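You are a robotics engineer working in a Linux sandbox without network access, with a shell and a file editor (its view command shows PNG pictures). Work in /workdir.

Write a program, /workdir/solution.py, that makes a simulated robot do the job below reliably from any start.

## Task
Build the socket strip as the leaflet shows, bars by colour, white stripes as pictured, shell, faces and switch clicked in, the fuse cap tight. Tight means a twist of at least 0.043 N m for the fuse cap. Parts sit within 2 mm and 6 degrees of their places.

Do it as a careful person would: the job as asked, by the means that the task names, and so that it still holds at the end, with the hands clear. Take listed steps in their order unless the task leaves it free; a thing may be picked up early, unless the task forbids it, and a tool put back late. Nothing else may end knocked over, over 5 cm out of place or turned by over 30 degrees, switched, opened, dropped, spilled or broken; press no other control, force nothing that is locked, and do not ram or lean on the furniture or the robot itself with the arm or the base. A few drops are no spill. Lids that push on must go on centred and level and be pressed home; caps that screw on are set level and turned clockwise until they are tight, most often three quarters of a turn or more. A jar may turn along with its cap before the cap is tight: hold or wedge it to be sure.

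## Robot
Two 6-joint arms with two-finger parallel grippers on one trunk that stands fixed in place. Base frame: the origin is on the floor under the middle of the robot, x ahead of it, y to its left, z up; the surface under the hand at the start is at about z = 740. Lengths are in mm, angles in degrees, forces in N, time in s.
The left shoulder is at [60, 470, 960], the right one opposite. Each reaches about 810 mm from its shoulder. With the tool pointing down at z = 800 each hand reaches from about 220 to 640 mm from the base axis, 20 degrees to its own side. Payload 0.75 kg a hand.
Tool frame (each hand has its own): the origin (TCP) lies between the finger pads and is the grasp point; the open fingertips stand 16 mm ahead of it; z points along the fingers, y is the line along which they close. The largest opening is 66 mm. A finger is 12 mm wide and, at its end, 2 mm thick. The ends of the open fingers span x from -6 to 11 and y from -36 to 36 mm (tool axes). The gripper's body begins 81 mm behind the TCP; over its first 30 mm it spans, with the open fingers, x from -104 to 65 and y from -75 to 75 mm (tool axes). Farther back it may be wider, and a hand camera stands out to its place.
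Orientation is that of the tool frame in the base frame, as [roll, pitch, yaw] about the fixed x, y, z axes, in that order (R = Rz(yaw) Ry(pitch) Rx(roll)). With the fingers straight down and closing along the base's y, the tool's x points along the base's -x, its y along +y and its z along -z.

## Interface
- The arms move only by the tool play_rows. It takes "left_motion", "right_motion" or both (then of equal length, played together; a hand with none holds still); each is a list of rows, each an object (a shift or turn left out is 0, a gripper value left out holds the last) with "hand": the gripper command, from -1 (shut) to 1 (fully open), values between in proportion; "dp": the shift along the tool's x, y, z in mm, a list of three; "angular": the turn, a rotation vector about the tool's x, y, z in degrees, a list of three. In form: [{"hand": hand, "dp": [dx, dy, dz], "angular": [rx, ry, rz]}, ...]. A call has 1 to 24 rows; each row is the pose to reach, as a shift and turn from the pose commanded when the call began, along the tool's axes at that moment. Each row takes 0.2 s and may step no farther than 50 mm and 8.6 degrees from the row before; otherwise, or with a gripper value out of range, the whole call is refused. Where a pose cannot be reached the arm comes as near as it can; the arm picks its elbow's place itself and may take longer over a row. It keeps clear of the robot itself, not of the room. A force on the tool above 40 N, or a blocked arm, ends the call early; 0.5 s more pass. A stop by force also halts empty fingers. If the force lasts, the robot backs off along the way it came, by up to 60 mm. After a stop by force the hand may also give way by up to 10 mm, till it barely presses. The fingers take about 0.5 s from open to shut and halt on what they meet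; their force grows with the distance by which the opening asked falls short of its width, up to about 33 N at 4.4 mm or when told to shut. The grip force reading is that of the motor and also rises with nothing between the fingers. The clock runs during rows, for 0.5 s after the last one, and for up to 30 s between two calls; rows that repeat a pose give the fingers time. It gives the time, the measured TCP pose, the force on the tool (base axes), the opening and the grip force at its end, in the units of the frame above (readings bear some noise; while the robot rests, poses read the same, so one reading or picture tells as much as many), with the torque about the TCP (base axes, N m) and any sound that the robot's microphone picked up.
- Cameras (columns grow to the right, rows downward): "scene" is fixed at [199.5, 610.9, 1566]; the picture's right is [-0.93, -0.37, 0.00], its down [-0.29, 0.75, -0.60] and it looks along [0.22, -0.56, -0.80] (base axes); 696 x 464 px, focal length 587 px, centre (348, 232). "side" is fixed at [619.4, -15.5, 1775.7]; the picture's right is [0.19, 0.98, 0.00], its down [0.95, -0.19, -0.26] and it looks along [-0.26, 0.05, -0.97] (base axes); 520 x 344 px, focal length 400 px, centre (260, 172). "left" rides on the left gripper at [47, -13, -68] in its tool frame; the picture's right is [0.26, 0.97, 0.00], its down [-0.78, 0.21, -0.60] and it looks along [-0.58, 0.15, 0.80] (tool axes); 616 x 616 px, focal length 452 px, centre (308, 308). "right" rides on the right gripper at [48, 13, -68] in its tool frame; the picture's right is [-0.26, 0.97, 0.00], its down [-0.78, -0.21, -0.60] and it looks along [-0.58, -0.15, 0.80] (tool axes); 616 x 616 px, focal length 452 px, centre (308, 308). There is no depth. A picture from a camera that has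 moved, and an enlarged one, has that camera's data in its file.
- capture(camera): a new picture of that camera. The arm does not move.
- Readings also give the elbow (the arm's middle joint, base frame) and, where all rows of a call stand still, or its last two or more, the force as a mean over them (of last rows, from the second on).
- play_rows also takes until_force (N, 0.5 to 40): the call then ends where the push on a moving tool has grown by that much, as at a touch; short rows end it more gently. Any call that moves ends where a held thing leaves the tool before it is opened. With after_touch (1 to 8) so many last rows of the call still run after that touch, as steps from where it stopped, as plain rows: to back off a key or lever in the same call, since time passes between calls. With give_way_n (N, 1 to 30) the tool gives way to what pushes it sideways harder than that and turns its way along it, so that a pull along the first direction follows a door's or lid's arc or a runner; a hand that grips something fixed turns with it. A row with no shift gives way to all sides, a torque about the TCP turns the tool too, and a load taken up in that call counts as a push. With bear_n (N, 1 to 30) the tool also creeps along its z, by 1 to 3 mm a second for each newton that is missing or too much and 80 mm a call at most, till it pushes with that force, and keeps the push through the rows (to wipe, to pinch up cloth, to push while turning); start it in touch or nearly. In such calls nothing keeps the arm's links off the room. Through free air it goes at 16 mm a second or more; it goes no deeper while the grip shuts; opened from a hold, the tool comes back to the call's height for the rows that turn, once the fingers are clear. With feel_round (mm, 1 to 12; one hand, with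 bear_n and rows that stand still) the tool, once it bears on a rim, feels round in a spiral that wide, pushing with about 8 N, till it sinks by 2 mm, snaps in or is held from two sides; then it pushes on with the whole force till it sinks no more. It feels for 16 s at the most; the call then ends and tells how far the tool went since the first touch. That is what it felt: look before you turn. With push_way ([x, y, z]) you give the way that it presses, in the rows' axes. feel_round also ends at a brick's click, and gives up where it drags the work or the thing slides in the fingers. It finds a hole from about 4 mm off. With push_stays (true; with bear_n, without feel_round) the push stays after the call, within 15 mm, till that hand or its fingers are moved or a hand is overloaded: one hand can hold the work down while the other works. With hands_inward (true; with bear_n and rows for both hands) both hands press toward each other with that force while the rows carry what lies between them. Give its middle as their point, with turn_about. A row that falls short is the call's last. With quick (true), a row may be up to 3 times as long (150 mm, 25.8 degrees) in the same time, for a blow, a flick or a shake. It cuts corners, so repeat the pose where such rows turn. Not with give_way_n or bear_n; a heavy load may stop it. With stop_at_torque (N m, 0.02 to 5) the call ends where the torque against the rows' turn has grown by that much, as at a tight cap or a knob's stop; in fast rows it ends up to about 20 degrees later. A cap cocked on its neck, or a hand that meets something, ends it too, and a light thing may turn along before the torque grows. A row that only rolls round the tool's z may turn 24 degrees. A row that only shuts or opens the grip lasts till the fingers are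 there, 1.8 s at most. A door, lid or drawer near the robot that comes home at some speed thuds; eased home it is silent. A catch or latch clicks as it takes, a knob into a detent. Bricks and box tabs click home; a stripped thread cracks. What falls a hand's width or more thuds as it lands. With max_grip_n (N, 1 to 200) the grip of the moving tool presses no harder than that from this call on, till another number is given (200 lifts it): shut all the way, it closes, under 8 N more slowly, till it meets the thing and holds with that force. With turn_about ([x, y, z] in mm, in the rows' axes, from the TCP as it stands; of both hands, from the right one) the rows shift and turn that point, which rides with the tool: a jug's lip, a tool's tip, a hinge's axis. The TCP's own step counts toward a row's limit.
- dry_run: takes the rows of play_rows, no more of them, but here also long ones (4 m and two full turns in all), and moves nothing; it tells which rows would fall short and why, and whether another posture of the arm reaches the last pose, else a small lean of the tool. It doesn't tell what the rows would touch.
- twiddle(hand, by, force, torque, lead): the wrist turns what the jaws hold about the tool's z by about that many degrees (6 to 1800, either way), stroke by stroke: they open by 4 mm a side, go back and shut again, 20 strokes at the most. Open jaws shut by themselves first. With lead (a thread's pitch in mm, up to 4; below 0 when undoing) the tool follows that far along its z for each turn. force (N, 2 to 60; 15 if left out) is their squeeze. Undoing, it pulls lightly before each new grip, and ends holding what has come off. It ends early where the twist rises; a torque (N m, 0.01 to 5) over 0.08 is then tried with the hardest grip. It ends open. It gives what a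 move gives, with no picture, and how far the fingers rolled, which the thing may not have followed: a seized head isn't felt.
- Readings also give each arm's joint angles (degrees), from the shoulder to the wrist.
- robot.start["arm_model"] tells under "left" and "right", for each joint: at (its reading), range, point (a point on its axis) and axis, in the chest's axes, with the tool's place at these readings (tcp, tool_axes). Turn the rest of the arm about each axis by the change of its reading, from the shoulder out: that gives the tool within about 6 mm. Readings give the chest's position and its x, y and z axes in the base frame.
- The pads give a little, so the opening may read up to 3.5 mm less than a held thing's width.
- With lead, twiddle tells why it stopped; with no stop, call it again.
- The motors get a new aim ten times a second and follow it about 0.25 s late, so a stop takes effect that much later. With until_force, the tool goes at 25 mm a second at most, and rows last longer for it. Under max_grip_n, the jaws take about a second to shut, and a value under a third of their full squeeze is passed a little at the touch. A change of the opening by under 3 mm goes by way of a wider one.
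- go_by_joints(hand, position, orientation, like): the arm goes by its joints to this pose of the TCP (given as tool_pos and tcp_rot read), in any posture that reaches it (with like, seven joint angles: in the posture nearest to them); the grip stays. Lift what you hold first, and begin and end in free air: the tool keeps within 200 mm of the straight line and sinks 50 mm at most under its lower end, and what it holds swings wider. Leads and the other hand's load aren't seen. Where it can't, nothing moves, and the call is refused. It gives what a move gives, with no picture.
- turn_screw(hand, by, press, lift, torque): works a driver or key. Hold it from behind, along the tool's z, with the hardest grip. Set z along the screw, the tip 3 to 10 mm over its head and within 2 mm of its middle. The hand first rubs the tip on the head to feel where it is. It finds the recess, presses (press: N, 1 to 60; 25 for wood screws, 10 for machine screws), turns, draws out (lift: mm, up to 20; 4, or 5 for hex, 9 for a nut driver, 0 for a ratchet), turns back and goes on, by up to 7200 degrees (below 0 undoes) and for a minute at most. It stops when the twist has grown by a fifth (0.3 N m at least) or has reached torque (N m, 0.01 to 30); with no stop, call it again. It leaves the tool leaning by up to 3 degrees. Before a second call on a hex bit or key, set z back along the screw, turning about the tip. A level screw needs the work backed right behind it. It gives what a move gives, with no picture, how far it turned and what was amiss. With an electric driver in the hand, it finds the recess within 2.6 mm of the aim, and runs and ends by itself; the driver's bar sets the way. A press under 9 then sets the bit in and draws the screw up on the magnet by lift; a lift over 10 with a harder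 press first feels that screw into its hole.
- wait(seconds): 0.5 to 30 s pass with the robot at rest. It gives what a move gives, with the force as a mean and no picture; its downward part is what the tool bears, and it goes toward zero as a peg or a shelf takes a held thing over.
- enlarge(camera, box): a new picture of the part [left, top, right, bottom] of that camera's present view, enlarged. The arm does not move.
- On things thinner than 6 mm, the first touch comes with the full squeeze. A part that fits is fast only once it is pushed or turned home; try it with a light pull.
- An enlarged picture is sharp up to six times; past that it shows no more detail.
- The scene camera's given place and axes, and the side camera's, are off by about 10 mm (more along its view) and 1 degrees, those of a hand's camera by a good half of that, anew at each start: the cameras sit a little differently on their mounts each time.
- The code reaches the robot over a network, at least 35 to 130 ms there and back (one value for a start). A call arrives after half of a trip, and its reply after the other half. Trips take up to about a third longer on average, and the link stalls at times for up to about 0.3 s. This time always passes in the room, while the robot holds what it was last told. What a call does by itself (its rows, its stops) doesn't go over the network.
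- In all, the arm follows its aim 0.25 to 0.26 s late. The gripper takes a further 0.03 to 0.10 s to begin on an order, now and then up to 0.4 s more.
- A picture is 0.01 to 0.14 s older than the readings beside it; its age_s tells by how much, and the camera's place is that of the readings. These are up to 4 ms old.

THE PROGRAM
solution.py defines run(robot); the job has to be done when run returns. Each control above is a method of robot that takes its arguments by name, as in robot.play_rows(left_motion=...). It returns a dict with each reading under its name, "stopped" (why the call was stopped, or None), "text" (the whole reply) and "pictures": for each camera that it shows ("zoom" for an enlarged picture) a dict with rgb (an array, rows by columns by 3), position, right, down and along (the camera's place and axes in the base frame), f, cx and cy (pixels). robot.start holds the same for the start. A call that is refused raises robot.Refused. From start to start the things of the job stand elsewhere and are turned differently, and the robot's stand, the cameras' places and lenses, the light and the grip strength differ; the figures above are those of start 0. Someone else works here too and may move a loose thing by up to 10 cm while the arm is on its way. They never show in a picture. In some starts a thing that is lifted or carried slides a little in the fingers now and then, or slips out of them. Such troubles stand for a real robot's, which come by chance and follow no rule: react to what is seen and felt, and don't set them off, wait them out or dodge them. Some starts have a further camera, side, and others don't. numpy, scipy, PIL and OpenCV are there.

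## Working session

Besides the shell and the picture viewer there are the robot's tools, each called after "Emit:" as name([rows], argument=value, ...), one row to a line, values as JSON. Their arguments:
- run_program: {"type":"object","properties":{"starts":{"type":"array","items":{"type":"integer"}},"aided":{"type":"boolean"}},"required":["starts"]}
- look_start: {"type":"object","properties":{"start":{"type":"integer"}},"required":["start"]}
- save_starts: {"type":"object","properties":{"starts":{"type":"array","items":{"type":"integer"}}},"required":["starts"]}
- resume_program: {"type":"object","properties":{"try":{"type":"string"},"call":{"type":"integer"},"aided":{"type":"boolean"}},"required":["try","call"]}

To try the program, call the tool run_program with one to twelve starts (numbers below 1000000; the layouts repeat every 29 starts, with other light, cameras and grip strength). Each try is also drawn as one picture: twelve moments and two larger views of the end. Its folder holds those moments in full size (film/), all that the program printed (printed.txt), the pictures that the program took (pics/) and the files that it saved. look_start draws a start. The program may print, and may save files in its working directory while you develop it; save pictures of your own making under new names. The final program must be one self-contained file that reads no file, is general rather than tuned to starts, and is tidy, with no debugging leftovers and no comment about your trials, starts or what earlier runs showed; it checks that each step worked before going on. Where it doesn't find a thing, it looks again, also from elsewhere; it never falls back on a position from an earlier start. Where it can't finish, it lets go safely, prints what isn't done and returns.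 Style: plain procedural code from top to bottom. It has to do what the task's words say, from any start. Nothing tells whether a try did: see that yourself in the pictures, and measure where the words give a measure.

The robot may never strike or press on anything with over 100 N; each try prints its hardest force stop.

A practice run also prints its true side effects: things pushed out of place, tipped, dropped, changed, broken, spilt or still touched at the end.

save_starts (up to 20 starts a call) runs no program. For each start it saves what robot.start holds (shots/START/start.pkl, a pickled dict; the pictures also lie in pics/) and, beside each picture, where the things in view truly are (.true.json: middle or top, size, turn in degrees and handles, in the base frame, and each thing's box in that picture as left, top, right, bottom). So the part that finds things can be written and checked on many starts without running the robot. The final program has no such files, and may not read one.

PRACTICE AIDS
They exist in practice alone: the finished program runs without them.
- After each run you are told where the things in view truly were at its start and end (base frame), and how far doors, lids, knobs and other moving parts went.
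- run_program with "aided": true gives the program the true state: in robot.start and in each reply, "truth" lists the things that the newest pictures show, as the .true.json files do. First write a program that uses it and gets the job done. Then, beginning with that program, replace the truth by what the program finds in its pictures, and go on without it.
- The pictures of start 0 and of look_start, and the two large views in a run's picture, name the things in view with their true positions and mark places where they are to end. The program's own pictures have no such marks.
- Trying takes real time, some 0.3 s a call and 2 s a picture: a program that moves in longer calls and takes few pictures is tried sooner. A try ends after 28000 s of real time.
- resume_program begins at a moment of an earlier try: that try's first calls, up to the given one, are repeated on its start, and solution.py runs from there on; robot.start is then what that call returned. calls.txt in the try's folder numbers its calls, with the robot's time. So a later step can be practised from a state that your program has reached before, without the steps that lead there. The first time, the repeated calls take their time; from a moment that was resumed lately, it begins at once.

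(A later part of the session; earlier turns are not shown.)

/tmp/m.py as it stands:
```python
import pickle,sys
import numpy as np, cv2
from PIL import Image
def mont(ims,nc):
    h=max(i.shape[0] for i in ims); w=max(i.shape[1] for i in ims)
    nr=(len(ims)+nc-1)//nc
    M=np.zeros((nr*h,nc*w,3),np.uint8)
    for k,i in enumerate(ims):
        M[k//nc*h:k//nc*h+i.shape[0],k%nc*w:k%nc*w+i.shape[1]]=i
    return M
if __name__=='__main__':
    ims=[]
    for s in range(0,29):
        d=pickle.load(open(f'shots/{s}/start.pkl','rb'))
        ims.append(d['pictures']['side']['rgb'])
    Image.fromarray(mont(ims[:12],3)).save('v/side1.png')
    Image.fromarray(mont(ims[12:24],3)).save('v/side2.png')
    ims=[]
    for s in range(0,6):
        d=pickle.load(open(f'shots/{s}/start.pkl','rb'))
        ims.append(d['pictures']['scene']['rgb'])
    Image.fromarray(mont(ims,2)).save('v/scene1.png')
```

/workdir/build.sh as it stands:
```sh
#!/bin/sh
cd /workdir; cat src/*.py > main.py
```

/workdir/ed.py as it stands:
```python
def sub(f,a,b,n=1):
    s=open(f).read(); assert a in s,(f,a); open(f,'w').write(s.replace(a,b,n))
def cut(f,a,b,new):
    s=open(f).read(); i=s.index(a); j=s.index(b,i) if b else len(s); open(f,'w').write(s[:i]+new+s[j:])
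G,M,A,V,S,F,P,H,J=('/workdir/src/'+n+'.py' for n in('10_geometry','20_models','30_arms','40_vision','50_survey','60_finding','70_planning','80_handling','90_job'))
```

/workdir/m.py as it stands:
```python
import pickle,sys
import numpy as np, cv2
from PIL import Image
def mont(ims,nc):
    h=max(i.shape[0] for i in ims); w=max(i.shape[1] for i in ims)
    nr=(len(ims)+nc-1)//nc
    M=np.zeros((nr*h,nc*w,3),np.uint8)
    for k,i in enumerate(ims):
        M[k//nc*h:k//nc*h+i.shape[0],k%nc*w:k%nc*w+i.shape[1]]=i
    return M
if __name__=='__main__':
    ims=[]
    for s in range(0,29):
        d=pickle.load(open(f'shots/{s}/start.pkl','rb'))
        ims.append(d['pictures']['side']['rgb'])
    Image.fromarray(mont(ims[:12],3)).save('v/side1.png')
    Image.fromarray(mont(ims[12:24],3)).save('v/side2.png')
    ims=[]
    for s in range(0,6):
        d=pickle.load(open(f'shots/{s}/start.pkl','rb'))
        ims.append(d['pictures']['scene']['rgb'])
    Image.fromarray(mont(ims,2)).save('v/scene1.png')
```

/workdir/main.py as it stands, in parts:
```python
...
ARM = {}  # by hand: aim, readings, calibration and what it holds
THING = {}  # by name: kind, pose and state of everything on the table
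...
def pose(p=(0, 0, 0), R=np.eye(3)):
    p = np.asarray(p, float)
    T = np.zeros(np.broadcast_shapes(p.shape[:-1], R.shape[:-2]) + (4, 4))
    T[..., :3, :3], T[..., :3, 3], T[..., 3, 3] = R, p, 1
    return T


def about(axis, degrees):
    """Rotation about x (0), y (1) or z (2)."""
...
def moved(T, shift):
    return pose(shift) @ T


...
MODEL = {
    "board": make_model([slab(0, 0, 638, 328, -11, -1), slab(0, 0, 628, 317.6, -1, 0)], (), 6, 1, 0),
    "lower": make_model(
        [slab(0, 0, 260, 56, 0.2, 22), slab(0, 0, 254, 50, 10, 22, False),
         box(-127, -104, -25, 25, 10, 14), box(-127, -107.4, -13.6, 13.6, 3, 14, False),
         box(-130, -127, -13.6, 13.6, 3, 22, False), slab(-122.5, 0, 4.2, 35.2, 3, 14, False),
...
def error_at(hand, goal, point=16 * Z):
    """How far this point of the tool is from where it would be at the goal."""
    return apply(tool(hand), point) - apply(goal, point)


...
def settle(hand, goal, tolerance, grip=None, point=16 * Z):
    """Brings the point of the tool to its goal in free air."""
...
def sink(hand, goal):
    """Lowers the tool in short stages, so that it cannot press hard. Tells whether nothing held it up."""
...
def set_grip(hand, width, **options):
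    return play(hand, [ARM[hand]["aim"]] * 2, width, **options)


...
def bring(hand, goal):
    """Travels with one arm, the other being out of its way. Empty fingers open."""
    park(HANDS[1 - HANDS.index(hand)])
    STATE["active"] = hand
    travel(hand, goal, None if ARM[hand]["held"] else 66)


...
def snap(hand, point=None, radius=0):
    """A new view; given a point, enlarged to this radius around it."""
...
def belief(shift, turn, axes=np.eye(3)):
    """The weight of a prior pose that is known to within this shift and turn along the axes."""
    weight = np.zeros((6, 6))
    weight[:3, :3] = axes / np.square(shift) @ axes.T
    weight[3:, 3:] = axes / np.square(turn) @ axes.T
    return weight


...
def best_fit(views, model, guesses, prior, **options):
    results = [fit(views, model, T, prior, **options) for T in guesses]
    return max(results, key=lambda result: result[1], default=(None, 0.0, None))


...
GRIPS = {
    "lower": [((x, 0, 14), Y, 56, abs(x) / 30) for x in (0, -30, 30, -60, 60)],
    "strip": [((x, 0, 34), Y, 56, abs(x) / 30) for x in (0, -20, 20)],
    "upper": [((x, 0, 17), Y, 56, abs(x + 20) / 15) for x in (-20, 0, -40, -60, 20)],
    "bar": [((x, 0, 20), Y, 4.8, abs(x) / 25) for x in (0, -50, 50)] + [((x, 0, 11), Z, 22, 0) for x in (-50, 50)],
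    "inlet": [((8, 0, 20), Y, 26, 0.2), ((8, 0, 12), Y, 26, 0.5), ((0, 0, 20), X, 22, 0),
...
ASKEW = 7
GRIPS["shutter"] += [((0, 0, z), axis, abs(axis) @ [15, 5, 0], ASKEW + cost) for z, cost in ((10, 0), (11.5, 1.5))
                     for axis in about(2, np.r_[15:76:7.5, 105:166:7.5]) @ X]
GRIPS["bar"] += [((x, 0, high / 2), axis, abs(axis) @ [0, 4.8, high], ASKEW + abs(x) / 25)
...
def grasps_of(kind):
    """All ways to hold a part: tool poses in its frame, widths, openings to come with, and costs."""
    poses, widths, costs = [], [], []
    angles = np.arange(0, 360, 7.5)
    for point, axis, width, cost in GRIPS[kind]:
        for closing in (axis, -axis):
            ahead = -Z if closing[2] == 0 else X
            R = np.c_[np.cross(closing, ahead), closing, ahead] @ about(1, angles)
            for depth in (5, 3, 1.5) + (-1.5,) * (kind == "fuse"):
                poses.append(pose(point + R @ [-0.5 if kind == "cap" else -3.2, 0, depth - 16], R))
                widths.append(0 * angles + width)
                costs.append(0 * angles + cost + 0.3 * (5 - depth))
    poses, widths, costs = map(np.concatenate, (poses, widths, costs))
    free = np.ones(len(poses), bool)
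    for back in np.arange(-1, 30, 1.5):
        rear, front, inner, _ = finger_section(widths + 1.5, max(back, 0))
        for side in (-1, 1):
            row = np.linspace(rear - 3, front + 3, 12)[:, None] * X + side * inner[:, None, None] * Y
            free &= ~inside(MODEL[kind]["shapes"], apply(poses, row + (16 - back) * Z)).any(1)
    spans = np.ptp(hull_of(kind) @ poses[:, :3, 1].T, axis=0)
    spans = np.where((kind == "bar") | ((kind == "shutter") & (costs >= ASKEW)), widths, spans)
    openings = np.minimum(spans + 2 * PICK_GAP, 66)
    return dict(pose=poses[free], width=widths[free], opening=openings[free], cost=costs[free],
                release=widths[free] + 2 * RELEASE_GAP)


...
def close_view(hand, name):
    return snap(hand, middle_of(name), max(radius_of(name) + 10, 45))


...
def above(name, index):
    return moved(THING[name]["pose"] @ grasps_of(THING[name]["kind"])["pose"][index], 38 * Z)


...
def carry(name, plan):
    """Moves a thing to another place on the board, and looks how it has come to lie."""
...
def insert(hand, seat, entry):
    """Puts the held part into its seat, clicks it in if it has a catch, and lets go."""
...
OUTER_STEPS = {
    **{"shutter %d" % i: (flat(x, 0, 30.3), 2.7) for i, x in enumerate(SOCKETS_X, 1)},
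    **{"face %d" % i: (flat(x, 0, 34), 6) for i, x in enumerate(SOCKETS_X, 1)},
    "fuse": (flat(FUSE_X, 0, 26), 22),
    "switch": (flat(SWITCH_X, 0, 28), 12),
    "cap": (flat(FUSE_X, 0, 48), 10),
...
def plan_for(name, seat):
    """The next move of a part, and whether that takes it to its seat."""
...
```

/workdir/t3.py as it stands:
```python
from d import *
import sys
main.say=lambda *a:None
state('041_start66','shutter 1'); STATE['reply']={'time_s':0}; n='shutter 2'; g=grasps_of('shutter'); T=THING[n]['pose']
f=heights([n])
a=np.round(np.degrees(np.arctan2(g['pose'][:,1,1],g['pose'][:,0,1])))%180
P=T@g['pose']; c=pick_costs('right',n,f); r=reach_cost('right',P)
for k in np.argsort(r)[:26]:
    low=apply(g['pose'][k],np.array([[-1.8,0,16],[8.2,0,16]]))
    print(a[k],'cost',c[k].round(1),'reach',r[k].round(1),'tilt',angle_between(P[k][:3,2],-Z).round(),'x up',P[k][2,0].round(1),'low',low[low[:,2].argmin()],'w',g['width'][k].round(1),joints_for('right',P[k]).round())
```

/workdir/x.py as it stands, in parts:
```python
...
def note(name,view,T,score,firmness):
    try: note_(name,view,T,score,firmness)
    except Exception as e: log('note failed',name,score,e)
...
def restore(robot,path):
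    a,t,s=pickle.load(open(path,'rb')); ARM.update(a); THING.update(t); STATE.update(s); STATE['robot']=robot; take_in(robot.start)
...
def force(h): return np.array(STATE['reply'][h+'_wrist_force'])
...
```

View /workdir/v/a.png

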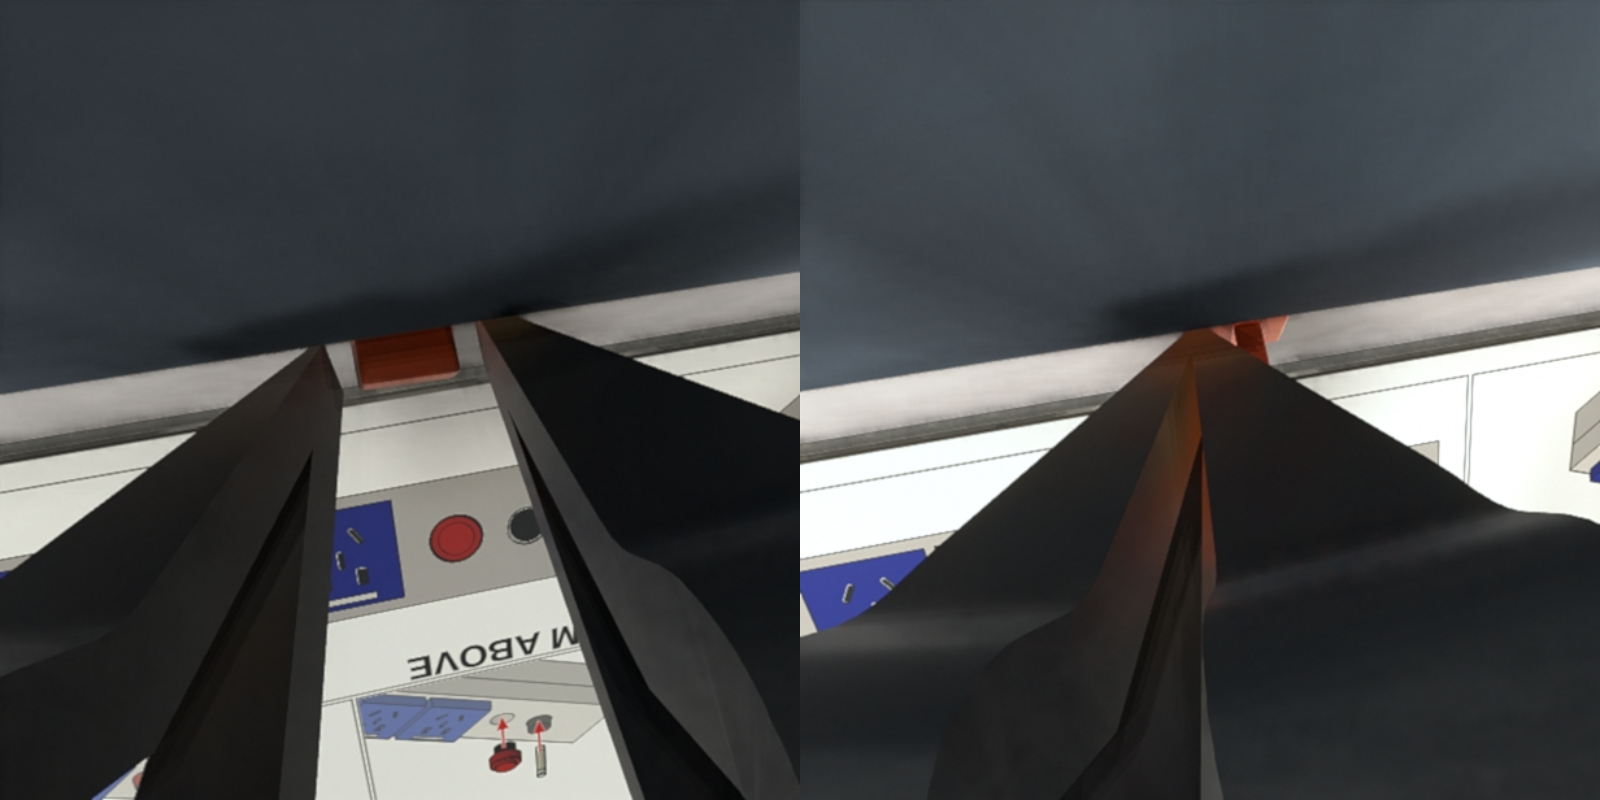

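```bash
cd /workdir && cat > solution.py <<'EOF'
import sys; sys.path.insert(0,"/workdir")
from x import *
def run(robot):
    restore(robot,'/workdir/runs/041_start66/state_shutter 1.pkl')
    n='shutter 2'; hand='right'
    plan,final=plan_for(n,OUTER_STEPS[n][0]); g=grasps_of('shutter'); G=g['pose'][plan['grasp']]
    A=above(n,plan['grasp']); T0=THING[n]['pose'].copy(); V=[]
    for roll in (180,90,0):
        bring(hand,A@pose(R=about(2,roll))); v=close_view(hand,n); V.append(v)
        T,s,_=best_fit([v],MODEL['shutter'],[T0],belief([3,3,.4],[1,1,4])); print(roll,ARM[hand]['q'],s,T[:3,3]-T0[:3,3]); note(n,v,T,s,np.eye(6))
    for vs in (V,V[::2]):
        T,s,_=best_fit(vs,MODEL['shutter'],[T0],belief([3,3,3],[1,1,4])); print('all',s,T[:3,3]-T0[:3,3])
    for v in V: note(n,v,T,s,np.eye(6))
    goal=T@G; settle(hand,moved(goal,14*Z),1.5,24); sink(hand,goal); print(error_at(hand,goal),force(hand)); snap(hand)
    print(robot.enlarge(camera='scene',box=[150,30,450,230])['text'][:50])
    for w in (18,14,10,6,0):
        set_grip(hand,w,max_grip_n=5); print(w,ARM[hand]['width'],error_at(hand,goal)); snap(hand)
EOF
```

```text
(no output)
```

Emit:
resume_program(try="041_start66", call=406)

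```text
start 66: the program ran to its end; ended at 821 s after 27 calls; force stops 0; side effects: st shutter1 is still touched; picture: runs/043_start66/film.png
truly, at the start (base frame, mm): lower shell middle [496.0, -35.0, 762.0], turned 85.0 degrees; brown contact bar middle [359.0, 187.0, 764.0], turned -90.0 degrees; green contact bar middle [394.0, 187.0, 764.0], turned -90.0 degrees; blue contact bar middle [429.0, 187.0, 764.0], turned -90.0 degrees; power inlet middle [588.0, 86.0, 763.0], turned 122.0 degrees; fuse holder middle [571.0, -40.0, 773.0], turned 74.0 degrees; ceramic fuse middle [357.0, -200.0, 769.0], turned -90.0 degrees; safety shutter middle [288.0, -227.0, 746.0], turned 156.0 degrees; safety shutter middle [658.0, -72.0, 746.0], turned -97.0 degrees; safety shutter middle [356.0, -48.0, 757.0], turned 8.0 degrees; upper shell middle [414.0, -30.0, 762.0], turned -90.0 degrees; switch button middle [413.0, -210.0, 763.0], turned 130.0 degrees; fuse cap middle [384.0, -268.0, 758.0], turned 87.0 degrees; socket face middle [499.0, -210.0, 758.0], turned -90.0 degrees; socket face middle [498.0, -372.0, 754.0], turned -37.0 degrees; socket face middle [573.0, -229.0, 758.0], turned -136.0 degrees
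truly, at the end (base frame, mm): lower shell middle [433.0, -28.0, 762.0], turned 129.0 degrees; power inlet middle [508.0, -120.0, 766.0], turned 129.0 degrees; fuse holder middle [484.0, -92.0, 776.0], turned -141.0 degrees; ceramic fuse middle [357.0, -200.0, 769.0], turned -90.0 degrees; safety shutter middle [288.0, -227.0, 746.0], turned 156.0 degrees; safety shutter middle [671.0, -66.0, 746.0], turned -151.0 degrees; safety shutter middle [436.0, -31.0, 788.0], turned 130.0 degrees; upper shell middle [433.0, -28.0, 780.0], turned 129.0 degrees; switch button middle [413.0, -210.0, 763.0], turned 130.0 degrees; fuse cap middle [384.0, -268.0, 758.0], turned 87.0 degrees; socket face middle [499.0, -210.0, 758.0], turned -90.0 degrees; socket face middle [498.0, -373.0, 754.0], turned -37.0 degrees; socket face middle [573.0, -229.0, 758.0], turned -136.0 degrees; socket strip leaflet middle [812.0, 8.0, 873.0], turned -89.0 degrees; grey work board middle [479.0, -30.0, 752.0], turned -90.0 degrees; folded white t-shirt middle [493.0, 466.0, 769.0], turned -89.0 degrees
180 [  37.4   62.1   47.4  -28.4   30.6 -135.3] 0.39159381819625705 [-1.1 -0.8  0.2]
90 [ 37.4  62.6  46.4 -28.3  30.9 134.7] 0.31953644605554987 [-0.7 -0.1 -0.2]
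0 [ 37.4  62.5  47.5 -29.5  30.8  46. ] 0.28361047024136565 [-1.8  0.1 -0.3]
all 0.2496014959536265 [-0.9  0.  -0.3]
all 0.3326157275100119 [-0.8  0.2 -0.9]
[-1.  -0.8 -1.1] [-5.  -3.7  1.9]
2.32 times; it has an f, cx and cy of its own
18 18.4 [ 0.3 -0.  -0.5]
14 14.4 [ 0.2 -0.5 -0.9]
10 10.5 [-0.5  0.6 -1.4]
6 5.2 [1.8 0.3 0.4]
0 0.1 [1.8 0.3 0.3]
```

```bash
cd /workdir && python - <<'EOF'
import glob,cv2
from m import mont
fs=sorted(glob.glob('runs/043_start66/pics/*right.png'))
ims=[cv2.resize(cv2.imread(f)[190:370,220:400],(400,400),interpolation=cv2.INTER_CUBIC) for f in fs[-6:]]
ims+=[cv2.resize(cv2.imread(f),(400,400)) for f in sorted(glob.glob('runs/043_start66/n00[1-6]*'))]
cv2.imwrite('v/a.png',mont(ims,4))
EOF
```

```text
(no output)
```

View /workdir/v/a.png

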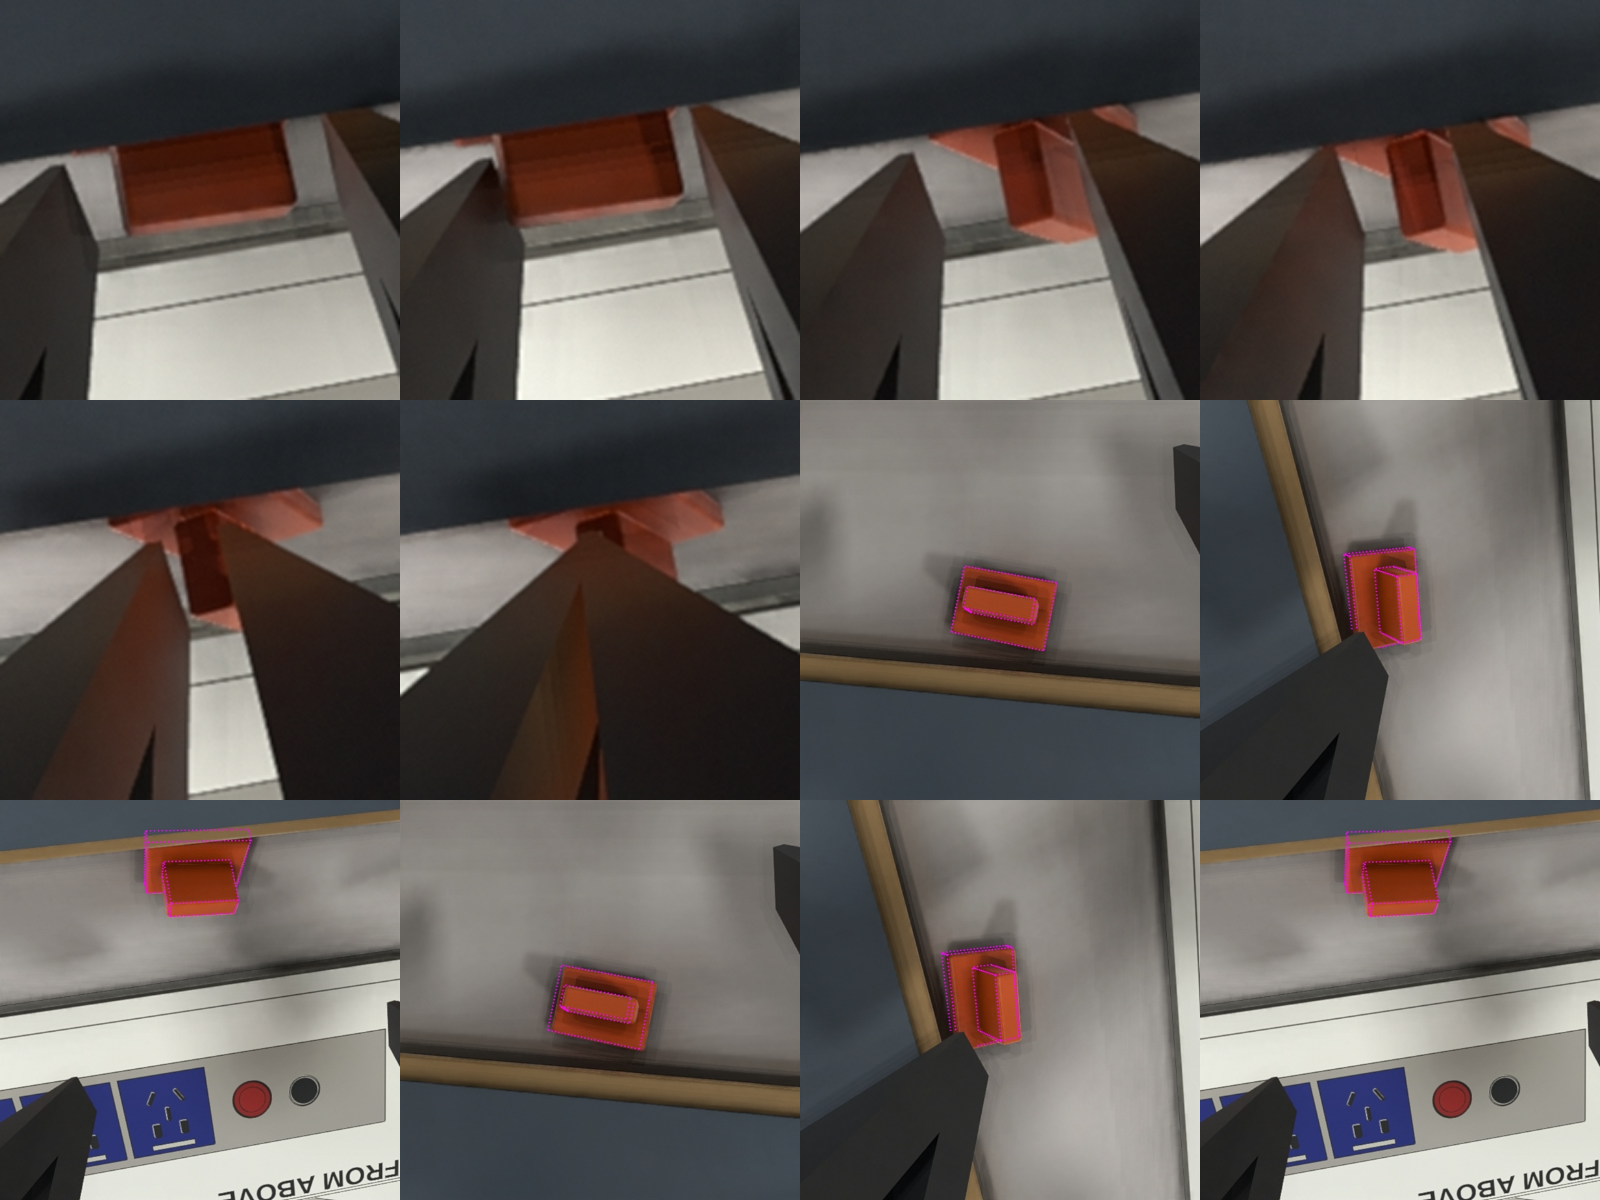

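```bash
cd /workdir && export OPENBLAS_NUM_THREADS=1 && cat > e1.py <<'EOF'
from ed import *
sub(P,'''GRIPS["shutter"] += [((0, 0, z), axis, abs(axis) @ [15, 5, 0], ASKEW + cost) for z, cost in ((10, 0), (11.5, 1.5))
''','''GRIPS["shutter"] += [((0, 0, z), axis, abs(axis) @ [15, 5, 0], ASKEW + cost) for z, cost in ((16, 0), (17.5, 1))
''')
sub(P,'''    for point, axis, width, cost in GRIPS[kind]:
        for closing''','''    for point, axis, width, cost in GRIPS[kind]:
        tip = 11 if kind == "shutter" and cost >= ASKEW else 16
        for closing''')
sub(P,"0, depth - 16], R))","0, depth - tip], R))")
EOF
python e1.py && ./build.sh && sed -i 's/np.argsort(r)\[:26\]/np.argsort(c)[:14]/' t3.py && python t3.py
```

```text
38.0 cost 13.0 reach 5.4 tilt 45.0 x up -0.7 low [ 1.29 -1.68  6.81] w 14.9 [34. 65. 49. -5. 20. 11.]
30.0 cost 13.2 reach 5.6 tilt 45.0 x up -0.7 low [ 1.06 -1.84  6.81] w 15.5 [ 35.  66.  47. -21.  23.  32.]
23.0 cost 13.4 reach 5.8 tilt 45.0 x up -0.7 low [ 0.81 -1.96  6.81] w 15.8 [ 37.  68.  43. -30.  29.  47.]
38.0 cost 13.4 reach 5.4 tilt 45.0 x up -0.7 low [ 0.65 -0.84  7.87] w 14.9 [34. 65. 50. -5. 20. 11.]
38.0 cost 13.5 reach 5.5 tilt 45.0 x up -0.7 low [ 2.15 -2.8   6.89] w 14.9 [34. 66. 48. -5. 20. 11.]
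45.0 cost 13.5 reach 5.5 tilt 45.0 x up -0.7 low [ 2.5  -2.5   6.89] w 14.1 [ 32.  66.  48.  14.  20. -13.]
30.0 cost 13.6 reach 5.5 tilt 45.0 x up -0.7 low [ 0.53 -0.92  7.87] w 15.5 [ 35.  66.  48. -21.  23.  33.]
30.0 cost 13.6 reach 5.6 tilt 45.0 x up -0.7 low [ 1.77 -3.06  6.89] w 15.5 [ 35.  67.  46. -20.  23.  32.]
53.0 cost 13.6 reach 5.6 tilt 45.0 x up -0.7 low [ 2.8  -2.15  6.89] w 13.1 [ 30.  67.  46.  28.  24. -33.]
45.0 cost 13.8 reach 5.4 tilt 45.0 x up -0.7 low [ 1.5  -1.5   6.81] w 14.1 [ 32.  65.  49.  14.  20. -13.]
23.0 cost 13.8 reach 5.8 tilt 45.0 x up -0.7 low [ 0.41 -0.98  7.87] w 15.8 [ 37.  68.  44. -31.  29.  47.]
23.0 cost 13.9 reach 5.9 tilt 45.0 x up -0.7 low [ 1.35 -3.27  6.89] w 15.8 [ 37.  68.  43. -30.  29.  46.]
38.0 cost 14.0 reach 5.4 tilt 45.0 x up -0.7 low [ 1.29 -1.68  8.31] w 14.9 [34. 65. 49. -5. 20. 11.]
45.0 cost 14.0 reach 5.4 tilt 45.0 x up -0.7 low [ 1.5  -1.5   8.31] w 14.1 [ 32.  65.  49.  14.  20. -13.]
```

```bash
cd /workdir && cat > solution.py <<'EOF'
import sys; sys.path.insert(0,"/workdir")
from x import *
def run(robot):
    restore(robot,'/workdir/runs/041_start66/state_shutter 1.pkl')
    n='shutter 2'
    plan,final=plan_for(n,OUTER_STEPS[n][0]); g=grasps_of('shutter'); G=g['pose'][plan['grasp']]
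    print(plan['cost'],G[:3,1],(THING[n]['pose']@G)[:3,0])
    sg=main.set_grip
    def set_grip(hand,w,**o):
        if w==0: snap(hand)
        r=sg(hand,w,**o)
        if w==0: print('grip',o,ARM[hand]['width'],r['right_grasp_force'])
        return r
    main.set_grip=set_grip
    try: carry(n,plan)
    except Trouble as e: print(e)
EOF
```

```text
(no output)
```

Emit:
resume_program(try="041_start66", call=406)

```text
start 66: the program ran to its end; ended at 834 s after 33 calls; force stops 0; side effects: none; picture: runs/044_start66/film.png
truly, at the start (base frame, mm): lower shell middle [496.0, -35.0, 762.0], turned 85.0 degrees; brown contact bar middle [359.0, 187.0, 764.0], turned -90.0 degrees; green contact bar middle [394.0, 187.0, 764.0], turned -90.0 degrees; blue contact bar middle [429.0, 187.0, 764.0], turned -90.0 degrees; power inlet middle [588.0, 86.0, 763.0], turned 122.0 degrees; fuse holder middle [571.0, -40.0, 773.0], turned 74.0 degrees; ceramic fuse middle [357.0, -200.0, 769.0], turned -90.0 degrees; safety shutter middle [288.0, -227.0, 746.0], turned 156.0 degrees; safety shutter middle [658.0, -72.0, 746.0], turned -97.0 degrees; safety shutter middle [356.0, -48.0, 757.0], turned 8.0 degrees; upper shell middle [414.0, -30.0, 762.0], turned -90.0 degrees; switch button middle [413.0, -210.0, 763.0], turned 130.0 degrees; fuse cap middle [384.0, -268.0, 758.0], turned 87.0 degrees; socket face middle [499.0, -210.0, 758.0], turned -90.0 degrees; socket face middle [498.0, -372.0, 754.0], turned -37.0 degrees; socket face middle [573.0, -229.0, 758.0], turned -136.0 degrees
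truly, at the end (base frame, mm): lower shell middle [433.0, -28.0, 762.0], turned 129.0 degrees; power inlet middle [508.0, -120.0, 766.0], turned 129.0 degrees; fuse holder middle [484.0, -91.0, 776.0], turned -141.0 degrees; ceramic fuse middle [357.0, -200.0, 769.0], turned -90.0 degrees; safety shutter middle [288.0, -227.0, 746.0], turned 156.0 degrees; safety shutter middle [353.0, -33.0, 757.0], turned -67.0 degrees; safety shutter middle [436.0, -31.0, 788.0], turned 130.0 degrees; upper shell middle [433.0, -28.0, 780.0], turned 129.0 degrees; switch button middle [413.0, -210.0, 763.0], turned 130.0 degrees; fuse cap middle [384.0, -268.0, 758.0], turned 87.0 degrees; socket face middle [499.0, -210.0, 758.0], turned -90.0 degrees; socket face middle [498.0, -373.0, 754.0], turned -37.0 degrees; socket face middle [573.0, -229.0, 758.0], turned -136.0 degrees; grey work board middle [479.0, -30.0, 752.0], turned -90.0 degrees; folded white t-shirt middle [493.0, 466.0, 769.0], turned -89.0 degrees; folded white t-shirt middle [510.0, 471.0, 749.0], turned -91.0 degrees
18.683584 [-0.6 -0.8  0. ] [0.5 0.5 0.7]
grip {'max_grip_n': 5} 4.5 7.3
grip {'max_grip_n': 12} 4.3 12.1
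```

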